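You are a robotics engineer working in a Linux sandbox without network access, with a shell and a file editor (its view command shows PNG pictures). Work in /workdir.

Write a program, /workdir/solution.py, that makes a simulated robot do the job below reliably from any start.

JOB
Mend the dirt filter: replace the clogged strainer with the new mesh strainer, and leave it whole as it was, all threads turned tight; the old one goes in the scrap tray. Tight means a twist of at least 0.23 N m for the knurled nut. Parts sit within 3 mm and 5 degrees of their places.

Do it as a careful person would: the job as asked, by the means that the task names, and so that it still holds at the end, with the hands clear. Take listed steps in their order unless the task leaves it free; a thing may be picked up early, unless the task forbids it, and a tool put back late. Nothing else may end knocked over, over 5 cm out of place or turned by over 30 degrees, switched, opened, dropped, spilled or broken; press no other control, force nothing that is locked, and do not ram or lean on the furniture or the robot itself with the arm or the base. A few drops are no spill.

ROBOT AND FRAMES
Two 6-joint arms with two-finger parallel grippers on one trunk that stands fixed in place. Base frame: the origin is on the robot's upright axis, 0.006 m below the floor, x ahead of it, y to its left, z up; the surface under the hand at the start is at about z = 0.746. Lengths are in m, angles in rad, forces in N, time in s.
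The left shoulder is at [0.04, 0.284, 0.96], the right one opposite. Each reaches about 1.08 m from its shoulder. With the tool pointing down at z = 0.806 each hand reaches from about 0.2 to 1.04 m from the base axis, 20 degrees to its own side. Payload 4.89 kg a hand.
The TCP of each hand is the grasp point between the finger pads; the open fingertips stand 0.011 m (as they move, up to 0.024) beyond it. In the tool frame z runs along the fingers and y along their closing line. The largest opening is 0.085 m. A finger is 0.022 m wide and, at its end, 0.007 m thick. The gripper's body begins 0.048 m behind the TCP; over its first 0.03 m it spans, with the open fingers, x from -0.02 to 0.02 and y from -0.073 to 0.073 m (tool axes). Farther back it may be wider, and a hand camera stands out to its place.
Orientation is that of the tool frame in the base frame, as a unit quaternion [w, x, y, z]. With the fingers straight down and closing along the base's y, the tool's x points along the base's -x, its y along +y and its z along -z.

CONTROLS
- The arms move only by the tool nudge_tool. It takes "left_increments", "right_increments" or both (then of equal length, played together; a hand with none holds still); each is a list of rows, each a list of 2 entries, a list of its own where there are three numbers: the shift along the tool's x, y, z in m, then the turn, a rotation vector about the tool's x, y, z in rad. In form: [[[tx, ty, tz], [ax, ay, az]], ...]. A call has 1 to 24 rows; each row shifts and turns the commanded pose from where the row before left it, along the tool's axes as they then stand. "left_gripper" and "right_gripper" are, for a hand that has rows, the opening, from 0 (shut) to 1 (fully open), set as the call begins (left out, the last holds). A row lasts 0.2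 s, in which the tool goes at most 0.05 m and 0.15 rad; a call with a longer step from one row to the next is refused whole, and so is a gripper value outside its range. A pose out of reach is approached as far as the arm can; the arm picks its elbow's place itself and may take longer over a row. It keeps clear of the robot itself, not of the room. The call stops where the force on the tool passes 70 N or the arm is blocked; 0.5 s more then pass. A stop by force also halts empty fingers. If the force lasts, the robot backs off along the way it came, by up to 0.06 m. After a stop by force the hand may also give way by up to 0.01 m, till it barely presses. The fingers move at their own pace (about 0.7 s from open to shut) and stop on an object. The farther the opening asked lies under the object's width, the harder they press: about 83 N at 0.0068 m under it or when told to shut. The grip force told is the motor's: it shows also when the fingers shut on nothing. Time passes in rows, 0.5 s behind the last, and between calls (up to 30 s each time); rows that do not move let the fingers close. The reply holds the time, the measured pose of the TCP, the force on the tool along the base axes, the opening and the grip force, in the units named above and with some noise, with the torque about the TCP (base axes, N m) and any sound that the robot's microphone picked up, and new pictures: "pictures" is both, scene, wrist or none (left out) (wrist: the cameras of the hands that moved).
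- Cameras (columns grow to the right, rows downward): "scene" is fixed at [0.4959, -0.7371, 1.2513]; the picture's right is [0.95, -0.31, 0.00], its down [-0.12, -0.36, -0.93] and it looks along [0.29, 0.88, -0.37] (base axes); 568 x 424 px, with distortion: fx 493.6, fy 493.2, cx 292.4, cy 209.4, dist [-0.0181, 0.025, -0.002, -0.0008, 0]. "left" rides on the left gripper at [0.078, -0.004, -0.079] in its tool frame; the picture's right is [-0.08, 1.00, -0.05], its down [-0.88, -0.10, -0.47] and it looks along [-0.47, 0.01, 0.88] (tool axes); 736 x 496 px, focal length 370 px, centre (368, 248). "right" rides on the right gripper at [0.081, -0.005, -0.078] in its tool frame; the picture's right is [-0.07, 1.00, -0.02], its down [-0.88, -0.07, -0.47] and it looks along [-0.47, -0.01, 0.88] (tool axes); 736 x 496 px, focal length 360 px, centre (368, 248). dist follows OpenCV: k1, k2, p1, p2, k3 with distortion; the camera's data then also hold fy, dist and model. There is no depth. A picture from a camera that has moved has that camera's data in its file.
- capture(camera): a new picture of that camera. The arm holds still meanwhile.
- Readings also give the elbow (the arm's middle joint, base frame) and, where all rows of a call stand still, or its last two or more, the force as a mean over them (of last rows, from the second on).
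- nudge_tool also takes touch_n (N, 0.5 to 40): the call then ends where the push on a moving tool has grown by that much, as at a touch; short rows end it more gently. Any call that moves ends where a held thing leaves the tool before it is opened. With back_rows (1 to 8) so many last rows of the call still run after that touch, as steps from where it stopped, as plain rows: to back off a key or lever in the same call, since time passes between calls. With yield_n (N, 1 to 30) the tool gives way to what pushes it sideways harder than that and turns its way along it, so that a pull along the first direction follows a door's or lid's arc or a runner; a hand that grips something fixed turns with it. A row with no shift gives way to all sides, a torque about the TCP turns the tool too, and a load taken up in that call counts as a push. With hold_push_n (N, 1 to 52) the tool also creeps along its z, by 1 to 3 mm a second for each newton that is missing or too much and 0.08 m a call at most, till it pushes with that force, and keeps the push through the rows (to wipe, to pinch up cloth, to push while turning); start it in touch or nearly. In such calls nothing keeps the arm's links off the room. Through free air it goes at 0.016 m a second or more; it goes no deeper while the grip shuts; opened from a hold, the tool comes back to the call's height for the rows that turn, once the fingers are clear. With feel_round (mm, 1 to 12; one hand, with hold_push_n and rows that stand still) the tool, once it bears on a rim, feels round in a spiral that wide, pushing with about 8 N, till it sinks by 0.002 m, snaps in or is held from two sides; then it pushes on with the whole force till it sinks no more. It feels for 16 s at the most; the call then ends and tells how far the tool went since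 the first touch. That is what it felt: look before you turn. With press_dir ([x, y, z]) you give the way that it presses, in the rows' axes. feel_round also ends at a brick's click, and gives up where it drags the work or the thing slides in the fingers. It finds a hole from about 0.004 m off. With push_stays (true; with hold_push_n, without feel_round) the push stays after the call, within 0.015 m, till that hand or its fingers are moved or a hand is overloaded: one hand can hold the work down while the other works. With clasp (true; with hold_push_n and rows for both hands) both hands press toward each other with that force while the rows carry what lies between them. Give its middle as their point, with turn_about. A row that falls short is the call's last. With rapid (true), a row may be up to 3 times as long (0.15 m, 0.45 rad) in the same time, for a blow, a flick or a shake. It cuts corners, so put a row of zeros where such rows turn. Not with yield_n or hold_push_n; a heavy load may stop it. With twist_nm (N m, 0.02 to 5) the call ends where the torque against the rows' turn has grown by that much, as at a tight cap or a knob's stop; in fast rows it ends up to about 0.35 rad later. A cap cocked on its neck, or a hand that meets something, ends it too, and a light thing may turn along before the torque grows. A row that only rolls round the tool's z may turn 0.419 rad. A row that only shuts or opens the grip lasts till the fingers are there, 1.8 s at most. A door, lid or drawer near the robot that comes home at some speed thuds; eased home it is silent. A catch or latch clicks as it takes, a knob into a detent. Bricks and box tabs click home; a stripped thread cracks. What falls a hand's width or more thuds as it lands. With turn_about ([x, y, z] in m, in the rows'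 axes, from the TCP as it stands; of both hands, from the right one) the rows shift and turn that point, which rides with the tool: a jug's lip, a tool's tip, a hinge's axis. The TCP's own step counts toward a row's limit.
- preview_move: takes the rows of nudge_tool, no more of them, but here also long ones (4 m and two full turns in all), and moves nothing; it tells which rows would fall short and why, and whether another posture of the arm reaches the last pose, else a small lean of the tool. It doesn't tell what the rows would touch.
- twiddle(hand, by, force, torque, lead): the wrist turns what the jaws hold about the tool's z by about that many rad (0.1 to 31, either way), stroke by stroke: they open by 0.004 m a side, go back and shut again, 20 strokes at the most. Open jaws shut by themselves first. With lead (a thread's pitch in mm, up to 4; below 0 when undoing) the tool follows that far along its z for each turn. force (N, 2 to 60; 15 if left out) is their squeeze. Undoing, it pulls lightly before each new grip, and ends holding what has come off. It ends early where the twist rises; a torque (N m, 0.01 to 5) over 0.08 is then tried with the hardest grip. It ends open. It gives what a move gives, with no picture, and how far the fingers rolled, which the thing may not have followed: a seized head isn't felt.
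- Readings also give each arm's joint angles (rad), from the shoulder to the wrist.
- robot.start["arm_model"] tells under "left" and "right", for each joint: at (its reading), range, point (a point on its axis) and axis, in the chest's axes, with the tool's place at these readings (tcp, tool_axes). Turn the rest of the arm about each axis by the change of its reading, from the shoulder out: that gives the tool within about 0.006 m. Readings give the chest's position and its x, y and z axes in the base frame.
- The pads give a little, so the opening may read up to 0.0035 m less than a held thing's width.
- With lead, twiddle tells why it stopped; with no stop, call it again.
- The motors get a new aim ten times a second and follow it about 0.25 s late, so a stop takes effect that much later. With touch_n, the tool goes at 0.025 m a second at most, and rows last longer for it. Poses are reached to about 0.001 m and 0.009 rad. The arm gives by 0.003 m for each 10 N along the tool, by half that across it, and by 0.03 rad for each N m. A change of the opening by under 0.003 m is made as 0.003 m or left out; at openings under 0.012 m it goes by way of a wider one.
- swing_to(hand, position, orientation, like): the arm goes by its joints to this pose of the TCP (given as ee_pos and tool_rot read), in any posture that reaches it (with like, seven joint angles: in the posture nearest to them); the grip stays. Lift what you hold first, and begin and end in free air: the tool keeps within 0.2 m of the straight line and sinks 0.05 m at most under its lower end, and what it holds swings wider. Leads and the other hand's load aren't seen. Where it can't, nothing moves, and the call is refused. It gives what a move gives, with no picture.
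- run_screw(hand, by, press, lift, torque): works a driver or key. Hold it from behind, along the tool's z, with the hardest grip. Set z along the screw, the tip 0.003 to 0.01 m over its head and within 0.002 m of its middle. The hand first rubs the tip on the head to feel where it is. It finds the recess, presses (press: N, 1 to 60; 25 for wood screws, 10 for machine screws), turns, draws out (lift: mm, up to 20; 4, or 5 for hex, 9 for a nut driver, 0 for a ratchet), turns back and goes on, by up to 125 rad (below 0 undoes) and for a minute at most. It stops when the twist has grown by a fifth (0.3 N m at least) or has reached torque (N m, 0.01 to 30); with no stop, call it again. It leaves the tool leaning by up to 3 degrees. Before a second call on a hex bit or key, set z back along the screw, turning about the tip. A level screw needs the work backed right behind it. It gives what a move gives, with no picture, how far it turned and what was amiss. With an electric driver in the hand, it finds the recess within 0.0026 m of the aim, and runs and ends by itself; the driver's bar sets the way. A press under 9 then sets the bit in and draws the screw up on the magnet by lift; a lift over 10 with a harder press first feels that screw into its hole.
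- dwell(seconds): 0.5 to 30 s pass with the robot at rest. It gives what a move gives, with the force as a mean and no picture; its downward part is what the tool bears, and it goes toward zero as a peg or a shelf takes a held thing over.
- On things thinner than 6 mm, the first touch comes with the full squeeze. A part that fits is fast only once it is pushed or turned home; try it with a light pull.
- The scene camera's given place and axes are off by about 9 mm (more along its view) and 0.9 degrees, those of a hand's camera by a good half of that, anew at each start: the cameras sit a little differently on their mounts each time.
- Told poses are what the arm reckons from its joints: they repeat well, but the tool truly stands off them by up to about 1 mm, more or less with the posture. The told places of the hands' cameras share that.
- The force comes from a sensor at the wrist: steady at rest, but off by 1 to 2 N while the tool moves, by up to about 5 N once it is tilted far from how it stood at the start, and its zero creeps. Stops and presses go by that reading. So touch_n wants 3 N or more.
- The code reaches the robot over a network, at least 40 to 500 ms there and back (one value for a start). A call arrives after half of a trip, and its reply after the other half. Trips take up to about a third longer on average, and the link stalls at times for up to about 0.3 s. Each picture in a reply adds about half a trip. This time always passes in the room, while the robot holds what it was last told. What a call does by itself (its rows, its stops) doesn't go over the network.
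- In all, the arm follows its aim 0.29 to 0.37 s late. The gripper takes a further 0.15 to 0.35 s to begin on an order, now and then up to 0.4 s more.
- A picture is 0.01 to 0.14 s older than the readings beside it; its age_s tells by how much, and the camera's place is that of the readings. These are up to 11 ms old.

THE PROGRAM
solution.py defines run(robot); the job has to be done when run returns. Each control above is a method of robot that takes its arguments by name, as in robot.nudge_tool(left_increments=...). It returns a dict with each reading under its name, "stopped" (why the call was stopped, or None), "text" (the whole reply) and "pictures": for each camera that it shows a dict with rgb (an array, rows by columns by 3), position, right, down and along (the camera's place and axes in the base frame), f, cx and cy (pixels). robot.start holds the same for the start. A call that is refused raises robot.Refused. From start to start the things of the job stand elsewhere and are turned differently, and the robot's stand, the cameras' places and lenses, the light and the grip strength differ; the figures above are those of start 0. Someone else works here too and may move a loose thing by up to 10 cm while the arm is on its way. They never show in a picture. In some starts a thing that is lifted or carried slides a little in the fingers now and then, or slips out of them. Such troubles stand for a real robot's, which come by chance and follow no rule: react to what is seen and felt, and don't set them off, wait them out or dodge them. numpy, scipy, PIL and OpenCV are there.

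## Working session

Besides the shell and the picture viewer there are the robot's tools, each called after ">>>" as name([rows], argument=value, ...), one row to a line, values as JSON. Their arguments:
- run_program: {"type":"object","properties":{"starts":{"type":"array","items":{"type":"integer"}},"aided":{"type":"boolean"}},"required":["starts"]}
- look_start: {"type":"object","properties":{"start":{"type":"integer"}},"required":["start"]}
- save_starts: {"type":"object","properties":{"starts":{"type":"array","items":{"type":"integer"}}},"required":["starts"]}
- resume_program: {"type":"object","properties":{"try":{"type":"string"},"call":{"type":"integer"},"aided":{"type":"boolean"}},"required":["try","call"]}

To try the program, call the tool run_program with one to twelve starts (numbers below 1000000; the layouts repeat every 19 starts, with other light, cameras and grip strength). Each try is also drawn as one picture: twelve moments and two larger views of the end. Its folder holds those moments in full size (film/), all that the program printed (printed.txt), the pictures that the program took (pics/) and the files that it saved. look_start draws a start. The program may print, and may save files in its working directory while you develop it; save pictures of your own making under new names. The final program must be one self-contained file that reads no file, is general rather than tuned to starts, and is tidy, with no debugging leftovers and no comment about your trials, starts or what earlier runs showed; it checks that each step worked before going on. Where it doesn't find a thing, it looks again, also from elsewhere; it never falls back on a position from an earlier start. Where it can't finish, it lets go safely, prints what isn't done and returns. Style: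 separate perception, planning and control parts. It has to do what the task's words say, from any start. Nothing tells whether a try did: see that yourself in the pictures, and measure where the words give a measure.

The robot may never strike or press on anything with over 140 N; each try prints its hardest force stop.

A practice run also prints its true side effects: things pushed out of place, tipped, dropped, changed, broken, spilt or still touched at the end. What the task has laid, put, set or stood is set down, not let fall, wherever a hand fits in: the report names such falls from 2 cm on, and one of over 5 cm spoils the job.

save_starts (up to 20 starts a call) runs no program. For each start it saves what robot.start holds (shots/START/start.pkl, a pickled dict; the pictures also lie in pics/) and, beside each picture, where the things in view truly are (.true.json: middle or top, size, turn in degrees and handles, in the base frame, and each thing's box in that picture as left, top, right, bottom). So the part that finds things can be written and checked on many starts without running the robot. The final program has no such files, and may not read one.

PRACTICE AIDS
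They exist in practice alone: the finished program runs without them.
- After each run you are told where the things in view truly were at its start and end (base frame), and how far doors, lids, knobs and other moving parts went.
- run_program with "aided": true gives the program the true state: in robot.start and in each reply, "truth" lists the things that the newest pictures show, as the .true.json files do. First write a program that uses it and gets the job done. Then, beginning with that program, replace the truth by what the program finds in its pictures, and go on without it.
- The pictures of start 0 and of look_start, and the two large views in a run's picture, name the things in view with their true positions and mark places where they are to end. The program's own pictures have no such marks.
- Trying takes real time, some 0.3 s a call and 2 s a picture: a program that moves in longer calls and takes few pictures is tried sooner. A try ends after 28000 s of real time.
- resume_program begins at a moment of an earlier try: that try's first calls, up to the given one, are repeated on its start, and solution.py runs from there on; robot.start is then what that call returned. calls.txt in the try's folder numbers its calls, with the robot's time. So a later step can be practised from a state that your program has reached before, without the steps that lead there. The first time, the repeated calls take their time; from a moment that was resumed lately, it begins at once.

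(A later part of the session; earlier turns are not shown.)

```bash
cd /workdir/dev; ls -la; wc -l p*.py kin.py; cat build.sh; cat p5_job.py
```

```text
total 228
drwxr-xr-x 2 agent agent  4096 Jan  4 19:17 .
drwxr-xr-x 9 agent agent  4096 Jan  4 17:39 ..
-rw-r--r-- 1 agent agent  3253 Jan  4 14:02 base.py
-rwxr-xr-x 1 agent agent   338 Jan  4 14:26 build.sh
-rw-r--r-- 1 agent agent  1261 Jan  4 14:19 collect.py
-rw-r--r-- 1 agent agent   335 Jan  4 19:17 cv.py
-rw-r--r-- 1 agent agent  6430 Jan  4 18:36 debug.py
-rwxr-xr-x 1 agent agent   205 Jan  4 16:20 dg.sh
-rwxr-xr-x 1 agent agent   117 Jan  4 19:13 dr.sh
-rw-r--r-- 1 agent agent   405 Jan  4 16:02 ed.py
-rw-r--r-- 1 agent agent  3248 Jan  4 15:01 kin.py
-rwxr-xr-x 1 agent agent   209 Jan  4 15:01 lg.sh
-rw-r--r-- 1 agent agent  1906 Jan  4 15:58 lib.py
-rw-r--r-- 1 agent agent   912 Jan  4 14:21 load.py
-rw-r--r-- 1 agent agent  6630 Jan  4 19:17 p1_model.py
-rw-r--r-- 1 agent agent 18606 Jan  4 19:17 p2a_view.py
-rw-r--r-- 1 agent agent 19924 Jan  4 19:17 p2b_scene.py
-rw-r--r-- 1 agent agent 12433 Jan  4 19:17 p3_plan.py
-rw-r--r-- 1 agent agent  6268 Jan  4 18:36 p4_control.py
-rw-r--r-- 1 agent agent 29892 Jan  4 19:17 p5_job.py
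-rw-r--r-- 1 agent agent   434 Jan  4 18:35 pv.py
-rw-r--r-- 1 agent agent   641 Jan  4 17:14 st.py
-rw-r--r-- 1 agent agent   795 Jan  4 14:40 t1.py
-rw-r--r-- 1 agent agent  1673 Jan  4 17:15 t2.py
-rw-r--r-- 1 agent agent  1048 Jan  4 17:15 t3.py
-rw-r--r-- 1 agent agent   249 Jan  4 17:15 t4.py
-rw-r--r-- 1 agent agent  1005 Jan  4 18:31 t5.py
-rw-r--r-- 1 agent agent   658 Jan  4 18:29 t6.py
-rw-r--r-- 1 agent agent   483 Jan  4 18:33 t7.py
-rw-r--r-- 1 agent agent   611 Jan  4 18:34 t8.py
-rw-r--r-- 1 agent agent   917 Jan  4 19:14 t9.py
-rw-r--r-- 1 agent agent  1177 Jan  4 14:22 t_cal.py
-rw-r--r-- 1 agent agent  1754 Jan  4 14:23 t_scene.py
-rw-r--r-- 1 agent agent    25 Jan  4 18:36 x_drop.py
-rw-r--r-- 1 agent agent   546 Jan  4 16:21 x_e.py
-rw-r--r-- 1 agent agent   353 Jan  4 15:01 x_show.py
  194 p1_model.py
  369 p2a_view.py
  383 p2b_scene.py
  218 p3_plan.py
  140 p4_control.py
  636 p5_job.py
    8 pv.py
   70 kin.py
 2018 total
#!/bin/bash
# build.sh dev|final [extra]
cd /workdir/dev
cat p1_model.py p2a_view.py p2b_scene.py kin.py p3_plan.py p4_control.py p5_job.py > /tmp/all.py
if [ "$1" = final ]; then grep -v 'DBG(' /tmp/all.py > ../solution.py; else cat /tmp/all.py $2 debug.py > ../solution.py; fi
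python3 -m py_compile ../solution.py; wc -l ../solution.py


# ======================================================================================
# The job
# ======================================================================================

PITCH, THREAD = 0.0015, 0.007
STROKE = 2.8
TIGHT_AIM, TIGHT_ENOUGH = 0.6, 0.4
TRIES = 8


class Lost(Trouble):
    """A thing is nowhere to be seen, or cannot be got at."""


class Eyes:
    """Takes the hand camera to where it sees things, and keeps the world up to date."""

    def __init__(self, robot, arm, other):
        self.arm, self.mount = arm, Mount()
        views = [View(robot.start["pictures"][a.side], Mount(), a.pos, a.rot, a.gap) for a in (arm, other)]
        other.move(other.kin.base + [0.36, 0.16, 0.2], pointing_down(0.5))
        top, views = self.circle_nut(self.spot_filter(views))
        nut = SHAPES["nut"]
        scale = fit_place(nut, Place(top - nut.half * UP, UP), views, (UP,), sized=True)[2]
        self.world = World(top - (SEAT["nut"] + 2 * nut.half) * scale * UP, scale)
        self.world.plate = find_plate(views, self.world.foot, scale)
        self.planner, self.nut_top = Planner(arm.kin, self.world), top[2]
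        DBG("scale", scale)
        views += self.look_over(self.world.foot)
        self.search("new strainer", self.world.foot, views)

    def spot_filter(self, views):
        """The nut's top, roughly, from the first pictures and as many more as it takes."""
        height = max(self.arm.pos[2], self.arm.kin.base[2] + 0.15)
        for x, y in ((0.55, -0.08), (0.68, -0.02), (0.6, -0.2), (0.5, 0.05), (0.72, -0.15), (0.55, 0.2), (0.6, -0.4)):
            self.arm.move(*within_reach(self.arm.kin, np.array([x, y, height]), pointing_down()), gap=JAW_MAX)
            views.append(self.arm.view(self.mount))
            top = find_nut_top(views)
            if top is not None:
                return top
        raise Lost("the filter is not to be seen")

    def circle_nut(self, top):
        """Look at the nut from all round and touch it, to learn just where it is and how the camera sits."""
        arm, heading, views = self.arm, self.arm.kin.heading(top), []
        for yaw, lean, sway, height in ((0, 0.35, 0, 0.09), (0, 0.1, 0.35, 0.06), (0, 0.1, -0.35, 0.06),
                                        (-2.6, 0, 0, 0.035), (-1.3, 0, 0, 0.035), (1.3, 0, 0, 0.035),
                                        (2.6, 0, 0, 0.035), (0, 0, 0, 0.1), (0, 0, 0, 0.025)):
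            rot = turn(level(heading) * sway) @ pointing_down(heading + yaw, lean)
            arm.move(*within_reach(arm.kin, top + height * UP, rot))
            views.append(arm.view(self.mount))
            if len(views) in (3, 9):
                top, miss = calibrate(self.mount, views, top)
        DBG("calib", top, miss, self.mount.error * 1000)
        if miss > 1.5:
            raise Lost("the views of the nut do not agree")
        arm.move(top + 0.04 * UP, gap=0.014)
        top, miss = calibrate(self.mount, views, at_height(top, arm.feel_height(top[2])), felt=True)
        DBG("calib", top, miss, list(self.mount.error.round(6)))
        return top, [view.anew() for view in views[3:]]

    def view(self):
        return self.arm.view(self.mount, table=self.world.grid.points[self.world.vacant])

    def past_load(self, view):
        """The view without what the held part hides."""
        return view.without(view.pos + self.world.load() @ view.rot.T) if self.world.held else view

    def go_over(self, pos, rot, gap=JAW_MAX):
        """Go to a pose, or as little above it as what stands about allows. An empty hand takes this opening."""
        arm, laden = self.arm, bool(self.world.held)
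        way = self.planner.route((arm.aim, arm.aim_rot), (pos, rot), [arm.gap] + [gap] * (not laden))
        arm.travel(way, *((0.025, None) if laden else (0.04, gap)))

    def look_from(self, pose):
        """A view from this pose, or from as near it as the arm gets."""
        with suppress(OutOfReach):
            self.go_over(*pose)
        return self.past_load(self.view())

    def look_over(self, point):
        """Three views from high up, which between them show the table all round a point."""
        across = level(self.planner.yaw + np.pi / 2)
        return [self.look_from(self.planner.outlook(point + side * across, 0.32, back=back))
                for side, back in ((0.13, 0.06), (0, 0.17), (-0.12, 0.0))]

    def look_closely(self, name, point):
        """Look for a part round a point, from near by and from three sides."""
        height = max(0.13, point[2] - self.world.floor + 0.06)
        views = [self.look_from(self.planner.outlook(point, height, yaw, 0.025)) for yaw in (2.1, -2.1, 0)]
        sighting = self.world.find(name, views, lambda points: level_distance(points, point) < 0.06)
        DBG("closer", sighting.form, sighting.place, sighting.sure, check=(name, sighting.place))
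        return sighting

    def search_stations(self, near):
        """Where to look for a thing: twice near a point, then all over the table."""
        ring = [self.world.foot + 0.3 * level(self.planner.yaw + a) for a in np.radians([180, -120, -60, 0, 60, 120])]
        return [near, near] + sorted(ring, key=lambda point: np.linalg.norm(point - near))

    def search(self, name, near, views=None):
        """Find a loose part whose place is not known."""
        world, best, tried = self.world, Sighting(), []

        def region(points):
            return world.over_table(points) & np.all([level_distance(points, spot) > 0.03 for spot in tried], 0)

        world.lift(name)
        for station in self.search_stations(near):
            views = views or self.look_over(station)
            world.survey(views)
            rough, views = world.find(name, views, region), None
            DBG("search", rough.form, rough.place, rough.sure, check=(name, rough.place))
            if rough.sure > 0.2:
                tried.append(rough.place.middle)
                best = surest([best, self.look_closely(name, rough.place.middle)])
            if best.sure > SURE:
                break
        if best.sure < FAIRLY_SURE:
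            raise Lost(f"the {name} is not to be found")
        world.note(name, best)
        if not world.knows("ring"):
            self.locate("ring", best.place.middle)

    def look_again(self, name):
        """See just how a loose part lies now."""
        near = self.world.loose[name].middle
        sighting = self.look_closely(name, near)
        if sighting.sure > SURE and sighting.form == self.world.forms(name)[0]:
            self.world.note(name, sighting)
        else:
            self.search(name, near)

    def locate(self, name, near):
        """Find a part that has got away, on the rod or off it."""
        if self.height_on_rod(name) is None:
            self.search(name, near)
        else:
            self.world.stack.append(name)
        if not self.world.knows("ring"):
            self.locate("ring", near)

    def height_on_rod(self, name, views=None):
        """How far above its seat the part is on the rod, or None if it is not there."""
        world = self.world
        over = at_height(world.foot, world.rod_top + 0.045)
        views = views or [self.look_from((over, pointing_down(self.planner.yaw + yaw))) for yaw in (-2.4, 0)]
        sighting = world.find_on_rod(name, views)
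        DBG("on rod", sighting.form, (sighting.place.middle - world.seat(name, sighting.form).middle)[2] * 1000, sighting.sure, check=(name, sighting.place))
        if sighting.sure < (AS_EXPECTED if name in world.stack else FAIRLY_SURE):
            return None
        world.ring_on_bowl &= sighting.form != "bowl"
        return sighting.place.middle[2] - world.seat(name).middle[2]

    def check_table(self):
        """Look over the table, and find again whatever is no longer where it was."""
        world = self.world
        view = self.look_from(self.planner.outlook(world.foot, 0.32, back=0.13))
        gone = world.gone(view)
        if gone: DBG("gone", gone)
        if "tray" in gone or not world.tray:
            self.find_tray()
        world.survey([view])
        for name in set(gone) & set(world.loose):
            self.search(name, world.loose[name].middle)

    def find_tray(self):
        world = self.world
        near, world.tray = world.tray.foot if world.tray else world.foot, None
        views = []
        for station in self.search_stations(near):
            views += self.look_over(station)
            world.survey(views)
            if world.tray:
                return
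        raise Lost("the scrap tray is not to be found")


class Hands:
    """Picks parts up, carries them and sets them down."""

    def __init__(self, arm, eyes):
        self.arm, self.eyes, self.world, self.planner = arm, eyes, eyes.world, eyes.planner
        self.seen_hold = None

    def load_place(self):
        return self.world.hold.from_tool(self.arm.pos, self.arm.rot)

    def feel_table(self):
        """Touch the table, for its exact height and so the filter's size."""
        world = self.world
        spot = next(self.planner.free_spots("bowl", world.foot), None)
        if spot is None:
            raise Lost("there is no free room on the table")
        self.eyes.go_over(spot, pointing_down(self.planner.yaw), 0.014)
        floor = self.arm.feel_height(spot[2])
        world.set_floor(floor, (self.eyes.nut_top - floor) / (SEAT["nut"] + 2 * SHAPES["nut"].half))
        DBG("table", floor, spot[2], world.scale, world.tray, world.leaflet)

    def feel_lift(self, name, guess=0.0):
        """Touch the top of a part on the rod. Gives its height above its seat."""
        top = self.world.seat(name).middle + (self.world.shape(name).half + guess) * UP
        self.eyes.go_over(top + 0.04 * UP, pointing_down(self.planner.yaw), 0.028 if "strainer" in name else 0.016)
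        lift = guess + self.arm.feel_height(top[2]) - top[2]
        self.arm.to_height(self.arm.pos[2] + 0.01)
        DBG("felt", name, lift * 1000)
        return lift

    def note_hold(self, name, place, width, shifts):
        """Check the width of what the fingers grip, and see how it sits in them."""
        arm, world, shape, view = self.arm, self.world, self.world.shape(name), self.eyes.view()
        if abs(arm.gap - width) > 0.0035 or arm.squeeze < 8:
            DBG("missed", name, arm.gap, arm.squeeze)
            world.lift(name)
            raise Trouble(f"the fingers missed the {name}")
        hold = place.in_tool(arm.pos, arm.rot)
        place = Place(hold.middle * [1, 0, 1], unit(hold.axis * [1, 0, 1])).from_tool(arm.pos, arm.rot)
        fitted, share, _ = fit_place(shape, place, [view], shifts, reaches=(6, 3, 2))
        hold = (fitted if share > AS_EXPECTED else place).in_tool(arm.pos, arm.rot)
        world.held, world.hold = name, Place(hold.middle * [1, 0, 1], hold.axis)
        world.lift(name)
        self.seen_hold = find_in_hand(shape, view, hold)[0]
        DBG("hold", name, hold.middle * 1000, round(share, 2), "seen", (self.seen_hold.middle - hold.middle) * 1000, self.seen_hold.axis[0] - hold.axis[0], arm.gap, arm.squeeze, check=(name, self.load_place()))

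    def check_hold(self):
        """See whether the held part has slid or turned in the fingers, and allow for it. Gives the view."""
        world, view = self.world, self.eyes.view()
        if self.arm.squeeze < 3:
            raise Slipped(f"the {world.held} is no longer in the fingers")
        seen, share = find_in_hand(world.shape(world.held), view, self.seen_hold)
        shift, tilt = (seen.middle - self.seen_hold.middle) * [1, 0, 1], seen.axis - self.seen_hold.axis
        pixels = view.project(self.load_place().middle + np.outer([0, 1], view.rot @ shift))
        change = max(np.linalg.norm(pixels[1] - pixels[0]) / 1.5, np.linalg.norm(shift) / 0.002,
                     np.linalg.norm(tilt) / 0.02)
        if share > AS_EXPECTED and change > 1:
            world.hold, self.seen_hold = Place(world.hold.middle + shift, unit(world.hold.axis + tilt)), seen
        DBG("SLID" if self.seen_hold is seen else "in hand", world.held, shift * 1000, np.degrees(np.linalg.norm(tilt)), share, check=(world.held, self.load_place()))
        return self.eyes.past_load(view)

    def take_from_rod(self, name, rot, lift=0.0):
        """Grip a part that is on the rod, this far above its seat."""
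        grasp = self.planner.grasp_at(name, Place(self.world.seat(name).middle + lift * UP, UP), rot)
        self.eyes.go_over(grasp.pos + 0.03 * UP, rot, grasp.gap)
        if self.arm.move(grasp.pos, rot, step=0.005, touch_n=6):
            raise Trouble(f"the hand met something on its way to the {name}")
< truncated lines 300-343 >
...].middle)
                raise Trouble(f"the {name} was not as it had been seen")
            world.loose[name] = place
        flipped, surer = find_shifted(shape, views, Place(place.middle, -place.axis))
        DBG("flip", name, sure, surer)
        if abs(place.axis[2]) > 0.99 and not shape.reversible and surer > sure + 0.08:
            world.loose[name] = flipped
            raise Trouble(f"the {name} stands the other way up")
        self.close_on(name, grasp)
        self.planner.failed.clear()

    def let_go(self):
        self.arm.jaws(self.arm.gap + 0.006)
        self.arm.jaws(self.arm.gap + 0.01)
        self.world.held = None

    def set_down(self, choose_pose):
        """Carry the held part to the pose that a planner's method chooses, lower it till it rests and let go."""
        arm, world, name = self.arm, self.world, self.world.held
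        for leeway in (0.006, 0.009, 0.014):
            pose = choose_pose(name, world.hold, arm.aim, arm.aim_rot)
            if pose is None:
                break
            goal = world.hold.from_tool(*pose)
            self.eyes.go_over(*pose)
            if not world.gone(self.check_hold()) or leeway > 0.01:
                pos, rot = carrying(world.hold, goal, pose[1])
                arm.move(at_height(pos, max(arm.aim[2], pos[2] + 0.008)), rot)
                if not arm.move(pos + 0.006 * UP, step=0.005, touch_n=4):
                    arm.to_height(world.floor, step=0.002, touch_n=4)
                DBG("set down", name, (arm.pos - pos) * 1000, goal)
                if arm.pos[2] < pos[2] + leeway:
                    world.loose[name] = Place(at_height(self.load_place().middle, goal.middle[2]), goal.axis)
                    self.let_go()
                    arm.to_height(arm.aim[2] + 0.03, step=0.015)
                    return
            self.eyes.check_table()
        raise Trouble(f"there is no room to set the {name} down")

    def park(self):
        self.set_down(self.planner.parking_pose)

    def put_on_rod(self, lift=0.0, slack=0.0015, like=None):
        """Thread the held part on the rod and push it down to this far above its seat."""
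        arm, world, name = self.arm, self.world, self.world.held
        home = world.seat(name).middle[2] + lift

        def pose(z):
            return carrying(world.hold, Place(at_height(world.foot, z), UP), arm.aim_rot if like is None else like)

        def sink():
            arm.to_height(pose(home - 0.006)[0][2], step=0.004, touch_n=7)
            DBG("push", name, round((self.load_place().middle[2] - home) * 1000, 1), (self.load_place().middle - world.foot)[:2] * 1000, arm.force)
            return self.load_place().middle[2] - home

        if level_distance(self.load_place().middle, world.foot) > 0.004:
            above = world.rod_top + world.shape(name).half + 0.008
            self.eyes.go_over(*pose(above))
            self.check_hold()
            arm.move_exactly(*pose(above))
            self.check_hold()
            arm.move_exactly(*pose(above - 0.004))
        for force in (8, 20, 40):
            if sink() < slack:
                return
            arm.feel_down(force if self.load_place().middle[2] < home + 0.006 else 8, 4)
            if sink() < slack:
                return
            arm.to_height(arm.aim[2] + 0.004)
            self.check_hold()
            arm.move_exactly(*pose(self.load_place().middle[2]))
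        raise Trouble(f"the {name} does not go down the rod")


class Nut:
    """Turns the nut off the rod and on again. Heights are those above its seat."""

    def __init__(self, arm, hands):
        self.arm, self.hands, self.world = arm, hands, hands.world

    def place(self, lift):
        return Place(self.world.seat("nut").middle + lift * UP, UP)

    def rolled(self, roll):
        """The tool's axes over the nut with the wrist at this roll."""
        return self.arm.kin.posture(self.place(0).middle, -UP)[0] @ turn(UP * roll)

    def grip(self, lift, roll, squeeze):
        """Take a fresh grip with the wrist at this roll."""
        grasp = self.hands.planner.grasp_at("nut", self.place(max(lift, 0.0015)), self.rolled(roll), 0.012)
        self.arm.jaws(grasp.gap)
        self.arm.roll_to(roll)
        self.arm.move_exactly(grasp.pos, grasp.rot)
        self.arm.jaws(grasp.width - squeeze)

    def is_fast(self):
        """Pull lightly to feel whether the thread holds the nut."""
        return self.arm.to_height(self.arm.pos[2] + 0.008, step=0.001, touch_n=7)

    def undo(self, lift):
        """Unscrew the nut, and end holding it."""
        arm, world = self.arm, self.world
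        pitch, free = PITCH * world.scale, THREAD * world.scale
        for stroke in range(14):
            self.grip(lift, STROKE, 0.008 if stroke % 9 == 0 else 0.005)
            rise = np.clip(free - lift, 0, pitch * STROKE / np.pi)
            arm.screw(world.foot, -2 * STROKE, rise * np.pi / STROKE)
            lift += rise
            DBG("unscrew", lift, arm.force, arm.torque[2], arm.gap)
            if lift > free - pitch / 4:
                self.hands.note_hold("nut", self.place(lift), world.shape("nut").width, (UP,))
                if not self.is_fast():
                    return
                world.held = None
                world.stack.append("nut")
        raise Trouble("the nut does not come off")

    def start(self):
        """Set the held nut on the rod and turn it till the thread holds it. Gives its height."""
        arm, world, hands = self.arm, self.world, self.hands
        hands.put_on_rod(THREAD * world.scale, 0.002, self.rolled(-STROKE))
        arm.to_height(arm.pos[2] - 0.0015)
        world.held = None
        world.stack.append("nut")
        arm.screw(world.foot, 2 * STROKE, PITCH * world.scale, twist_nm=0.3)
        lift = hands.load_place().middle[2] - self.place(0).middle[2]
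        DBG("thread", lift, arm.roll_now(), arm.force)
        if not self.is_fast():
            world.held = world.stack.pop()
            raise Trouble("the nut's thread has not caught")
        return lift

    def run_down(self, lift):
        """Screw the nut down and tighten it. Gives the twist that it bore."""
        arm, world, twist = self.arm, self.world, 0.0
        for _ in range(12):
            self.grip(lift, -STROKE, 0.004)
            start, rate = arm.aim[2], 0.125 if lift > 0.003 else 0.07
            stopped = arm.screw(world.foot, 2 * STROKE, PITCH * world.scale, rate, twist_nm=0.2)
            lift += arm.aim[2] - start
            DBG("stroke", round(lift * 1000, 1), stopped, arm.roll_now(), arm.force, arm.torque[2])
            if stopped or lift < -0.001:
                twist = self.tighten(lift)
                if twist > TIGHT_ENOUGH:
                    break
        self.hands.let_go()
        return twist

    def tighten(self, lift):
        """Turn by small steps with the hardest grip. Gives the greatest twist that the nut bore for a while."""
        twists, borne = [0.0, 0.0], 0.0
        self.grip(lift, 0.0, 0.011)
        while len(twists) < 40 and borne < TIGHT_AIM:
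            self.arm.screw(self.world.foot, 0.03, 0.0)
            twists.append(self.arm.torque[2])
            borne = max(borne, np.mean(twists[-3:]))
        DBG("tighten", self.arm.squeeze, twists[2:])
        return borne


class Job:
    """The steps of the repair, each tried again if it goes wrong."""

    def __init__(self, robot):
        self.robot, self.arm = robot, Arm(robot, "right")
        self.eyes = self.hands = self.nut = self.world = self.planner = None

    def steps(self):
        yield "find the filter, the new strainer and the tray", None, self.look_about
        yield "take the nut off", "nut", self.take_off
        yield "measure the filter's height", "bowl", self.measure
        for name in ("bowl", "ring", "insert"):
            yield f"take the {name} off", name, self.take_off
        yield "put the clogged strainer in the scrap tray", "old strainer", self.scrap
        for name in ("new strainer", "insert", "bowl", "ring"):
            yield f"fit the {name}", name, self.fit
        yield "screw the nut on tight", "nut", self.screw_on

    def look_about(self, _):
        self.eyes = Eyes(self.robot, self.arm, Arm(self.robot, "left"))
        self.hands, self.world, self.planner = Hands(self.arm, self.eyes), self.eyes.world, self.eyes.planner
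        self.nut = Nut(self.arm, self.hands)
        self.hands.feel_table()

    def persist(self, name, step):
        for _ in range(TRIES if name else 1):
            try:
                if name:
                    self.recover(name)
                return step(name)
            except Lost:
                raise
            except Trouble as trouble:
                print(f"Trouble: {trouble}.")
                DBG("TROUBLE", trouble)
        raise Lost("it went wrong too often")

    def recover(self, name):
        """See to it that the hand is empty and the part's place is known."""
        arm, hands, world = self.arm, self.hands, self.world
        if world.held:
            self.robot.dwell(seconds=2)
            arm.rest()
        if world.held and arm.squeeze > 3:
            if level_distance(hands.load_place().middle, world.foot) < 0.015:
                hands.draw_off()
            hands.park()
            self.eyes.look_again(name)
        elif arm.squeeze > 3:
            hands.let_go()
        world.held = None
        if not world.knows(name):
            self.eyes.locate(name, arm.pos)

    def height_on_rod(self, name):
        lift = self.eyes.height_on_rod(name)
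        if lift is None:
            self.world.lift(name)
            raise Trouble(f"the {name} is not to be seen on the rod")
        return lift if lift > 0.0025 else 0.0

    def measure(self, name):
        """Take the filter's size from its top without the nut, which may have sat short of tight."""
        self.world.scale += self.hands.feel_lift(name) / SEAT["nut"]

    def take_off(self, name):
        world, hands = self.world, self.hands
        if name in world.stack:
            self.eyes.check_table()
            lift = self.height_on_rod(name)
            if name == "nut":
                self.nut.undo(hands.feel_lift(name, lift))
            else:
                hands.take_from_rod(name, pointing_down(self.planner.yaw), lift)
            if name == "insert":
                hands.draw_off_alone()
            else:
                hands.draw_off()
            hands.park()
        if name in world.loose:
            self.stand_up(name)

    def stand_up(self, name):
        """See to it that a loose part stands upright where the hand can take it from straight above."""
        world, planner = self.world, self.planner
        for _ in range(6):
            if world.stands(name) and planner.grasps(name, world.loose[name]):
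                return
            grasps = (grasp for grasp, _ in planner.righting_grasps(name, world.loose[name]))
            grasp = next((g for g in grasps if planner.parking_pose(name, g.hold, g.pos, g.rot)), None)
            if grasp is None:
                self.eyes.search(name, world.loose[name].middle)
            else:
                self.hands.pick_up(name, grasp)
                self.hands.park()
                self.eyes.look_again(name)
        raise Lost(f"the {name} cannot be stood up where the fingers get at it")

    def fetch(self, name):
        self.eyes.check_table()
        self.stand_up(name)
        self.hands.pick_up(name, self.planner.grasps(name, self.world.loose[name])[0])

    def scrap(self, name):
        world, planner, hands = self.world, self.planner, self.hands

        def first_for_tray(grasps):
            return next((g for g in grasps if planner.tray_pose(name, g.hold, g.pos, g.rot)), None)

        self.eyes.check_table()
        if name in world.stack:
            grasps = [planner.grasp_at(name, world.seat(name), pointing_down(planner.yaw, lean))
                      for lean in (0, 0.15, 0.3, 0.45)]
            hands.take_from_rod(name, (first_for_tray(grasps) or grasps[0]).rot, self.height_on_rod(name))
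            hands.draw_off()
        else:
            if not first_for_tray(planner.grasps(name, world.loose[name], planner.LEANS)):
                if world.in_tray(name):
                    return
                self.stand_up(name)
            grasp = first_for_tray(planner.grasps(name, world.loose[name], planner.LEANS))
            if grasp is None:
                raise Lost("the tray is out of reach")
            hands.pick_up(name, grasp)
        hands.set_down(planner.tray_pose)
        self.eyes.look_again(name)
        self.eyes.find_tray()
        if not world.in_tray(name):
            raise Trouble(f"the {name} is not in the tray")

    def fit(self, name):
        world, hands = self.world, self.hands
        if name == "ring" and world.ring_on_bowl:
            return
        if name in world.stack:
            hands.take_from_rod(name, pointing_down(self.planner.yaw), self.height_on_rod(name))
        else:
            self.fetch(name)
        hands.put_on_rod()
        self.arm.to_height(self.arm.pos[2] - 0.008, step=0.001, touch_n=15)
        hands.let_go()
        world.stack.append(name)
        if hands.feel_lift(name, self.height_on_rod(name)) > 0.0015:
            raise Trouble(f"the {name} is not down on its seat")

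    def screw_on(self, name):
        if name in self.world.stack:
            lift = self.hands.feel_lift(name, self.height_on_rod(name))
        else:
            self.fetch(name)
            lift = self.nut.start()
        twist = self.nut.run_down(lift)
        lift = self.hands.feel_lift(name, self.height_on_rod(name))
        if lift > 0.0015:
            self.nut.undo(lift)
            raise Trouble("the nut did not get down to its seat")
        if twist < TIGHT_ENOUGH:
            raise Trouble("the nut did not come tight")
        print(f"The nut is on its seat and bore {twist:.2f} N m.")

    def withdraw(self):
        """Set down what is still held, open the hand and take it out of the way."""
        arm, world = self.arm, self.world
        if world and world.held and arm.squeeze > 3:
            arm.to_height(world.floor, step=0.005, touch_n=5)
        arm.jaws(arm.gap + 0.015)
        if world:
            world.held = None
            self.eyes.go_over(*self.planner.outlook(world.foot, 0.34, back=0.2))
        else:
            arm.to_height(arm.aim[2] + 0.05)


def run(robot):
    job = Job(robot)
    steps = list(job.steps())
    try:
        while steps:
            job.persist(*steps[0][1:])
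            steps.pop(0)
        print("The filter is mended.")
    except (Trouble, robot.Refused) as trouble:
        print(f"Stopped: {trouble}. Not done: {'; '.join(step[0] for step in steps)}.")
    try:
        job.withdraw()
    except (Trouble, robot.Refused) as trouble:
        print(f"The hand could not be withdrawn: {trouble}.")
```

```bash
cd /workdir/dev; sed -n 235,305p p5_job.py
```

```text
                     np.linalg.norm(tilt) / 0.02)
        if share > AS_EXPECTED and change > 1:
            world.hold, self.seen_hold = Place(world.hold.middle + shift, unit(world.hold.axis + tilt)), seen
        DBG("SLID" if self.seen_hold is seen else "in hand", world.held, shift * 1000, np.degrees(np.linalg.norm(tilt)), share, check=(world.held, self.load_place()))
        return self.eyes.past_load(view)

    def take_from_rod(self, name, rot, lift=0.0):
        """Grip a part that is on the rod, this far above its seat."""
        grasp = self.planner.grasp_at(name, Place(self.world.seat(name).middle + lift * UP, UP), rot)
        self.eyes.go_over(grasp.pos + 0.03 * UP, rot, grasp.gap)
        if self.arm.move(grasp.pos, rot, step=0.005, touch_n=6):
            raise Trouble(f"the hand met something on its way to the {name}")
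        self.close_on(name, grasp)

    def close_on(self, name, grasp):
        self.arm.move_exactly(grasp.pos, grasp.rot)
        self.arm.jaws(grasp.width - 0.005)
        self.note_hold(name, grasp.place, grasp.width, (X, Y))

    def rock(self):
        """Raise the held part a little and rock it, so that the part under it lets go."""
        arm = self.arm
        pos, rot, pivot = arm.aim + 0.005 * UP, arm.aim_rot, self.load_place().middle + 0.005 * UP
        for angle in (0, 0.04, -0.04, 0.05, -0.05, 0):
            tip = turn(rot[:, 0] * angle)
            arm.move(pivot + tip @ (pos - pivot), tip @ rot)

    def draw_off(self):
        """Lift the held part straight off the rod."""
        foot = self.load_place().middle[2] - self.world.shape(self.world.held).half
        self.arm.to_height(self.arm.pos[2] + max(self.world.rod_top + 0.007 - foot, 0), step=0.012)

    def draw_off_alone(self):
        """Lift the held part off the rod, and see that the one under it stays behind."""
        arm, world, start = self.arm, self.world, self.arm.aim[2]
        for _ in range(4):
            self.rock()
            self.draw_off()
            lift = self.eyes.height_on_rod(world.stack[-1], [self.check_hold()])
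            if lift is not None and lift < 0.015:
                return
            arm.to_height(start, step=0.005, touch_n=5)
        raise Trouble(f"the {world.stack[-1]} clings to the {world.held}")

    def pick_up(self, name, grasp):
        """Grip a loose part, watching on the way down that it is still there, and the way up that it seemed."""
        arm, world, shape = self.arm, self.world, self.world.shape(name)
        self.planner.failed.append(grasp)
        self.eyes.go_over(grasp.pos + 0.05 * UP, grasp.rot, grasp.gap)
        for above in (0.045, 0, 0):
            views = world.unhidden([self.eyes.view()], grasp.place.middle, name)
            place, sure = find_shifted(shape, views, grasp.place)
            DBG("approach", name, sure, check=(name, place))
            grasp = replace(grasp, pos=grasp.pos + place.middle - grasp.place.middle, place=place)
            if sure < AS_EXPECTED or arm.move(grasp.pos + above * UP, grasp.rot, step=0.005, touch_n=5):
                self.eyes.search(name, world.loose[name].middle)
                raise Trouble(f"the {name} was not as it had been seen")
            world.loose[name] = place
        flipped, surer = find_shifted(shape, views, Place(place.middle, -place.axis))
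        DBG("flip", name, sure, surer)
        if abs(place.axis[2]) > 0.99 and not shape.reversible and surer > sure + 0.08:
            world.loose[name] = flipped
            raise Trouble(f"the {name} stands the other way up")
        self.close_on(name, grasp)
        self.planner.failed.clear()

    def let_go(self):
        self.arm.jaws(self.arm.gap + 0.006)
        self.arm.jaws(self.arm.gap + 0.01)
        self.world.held = None
```

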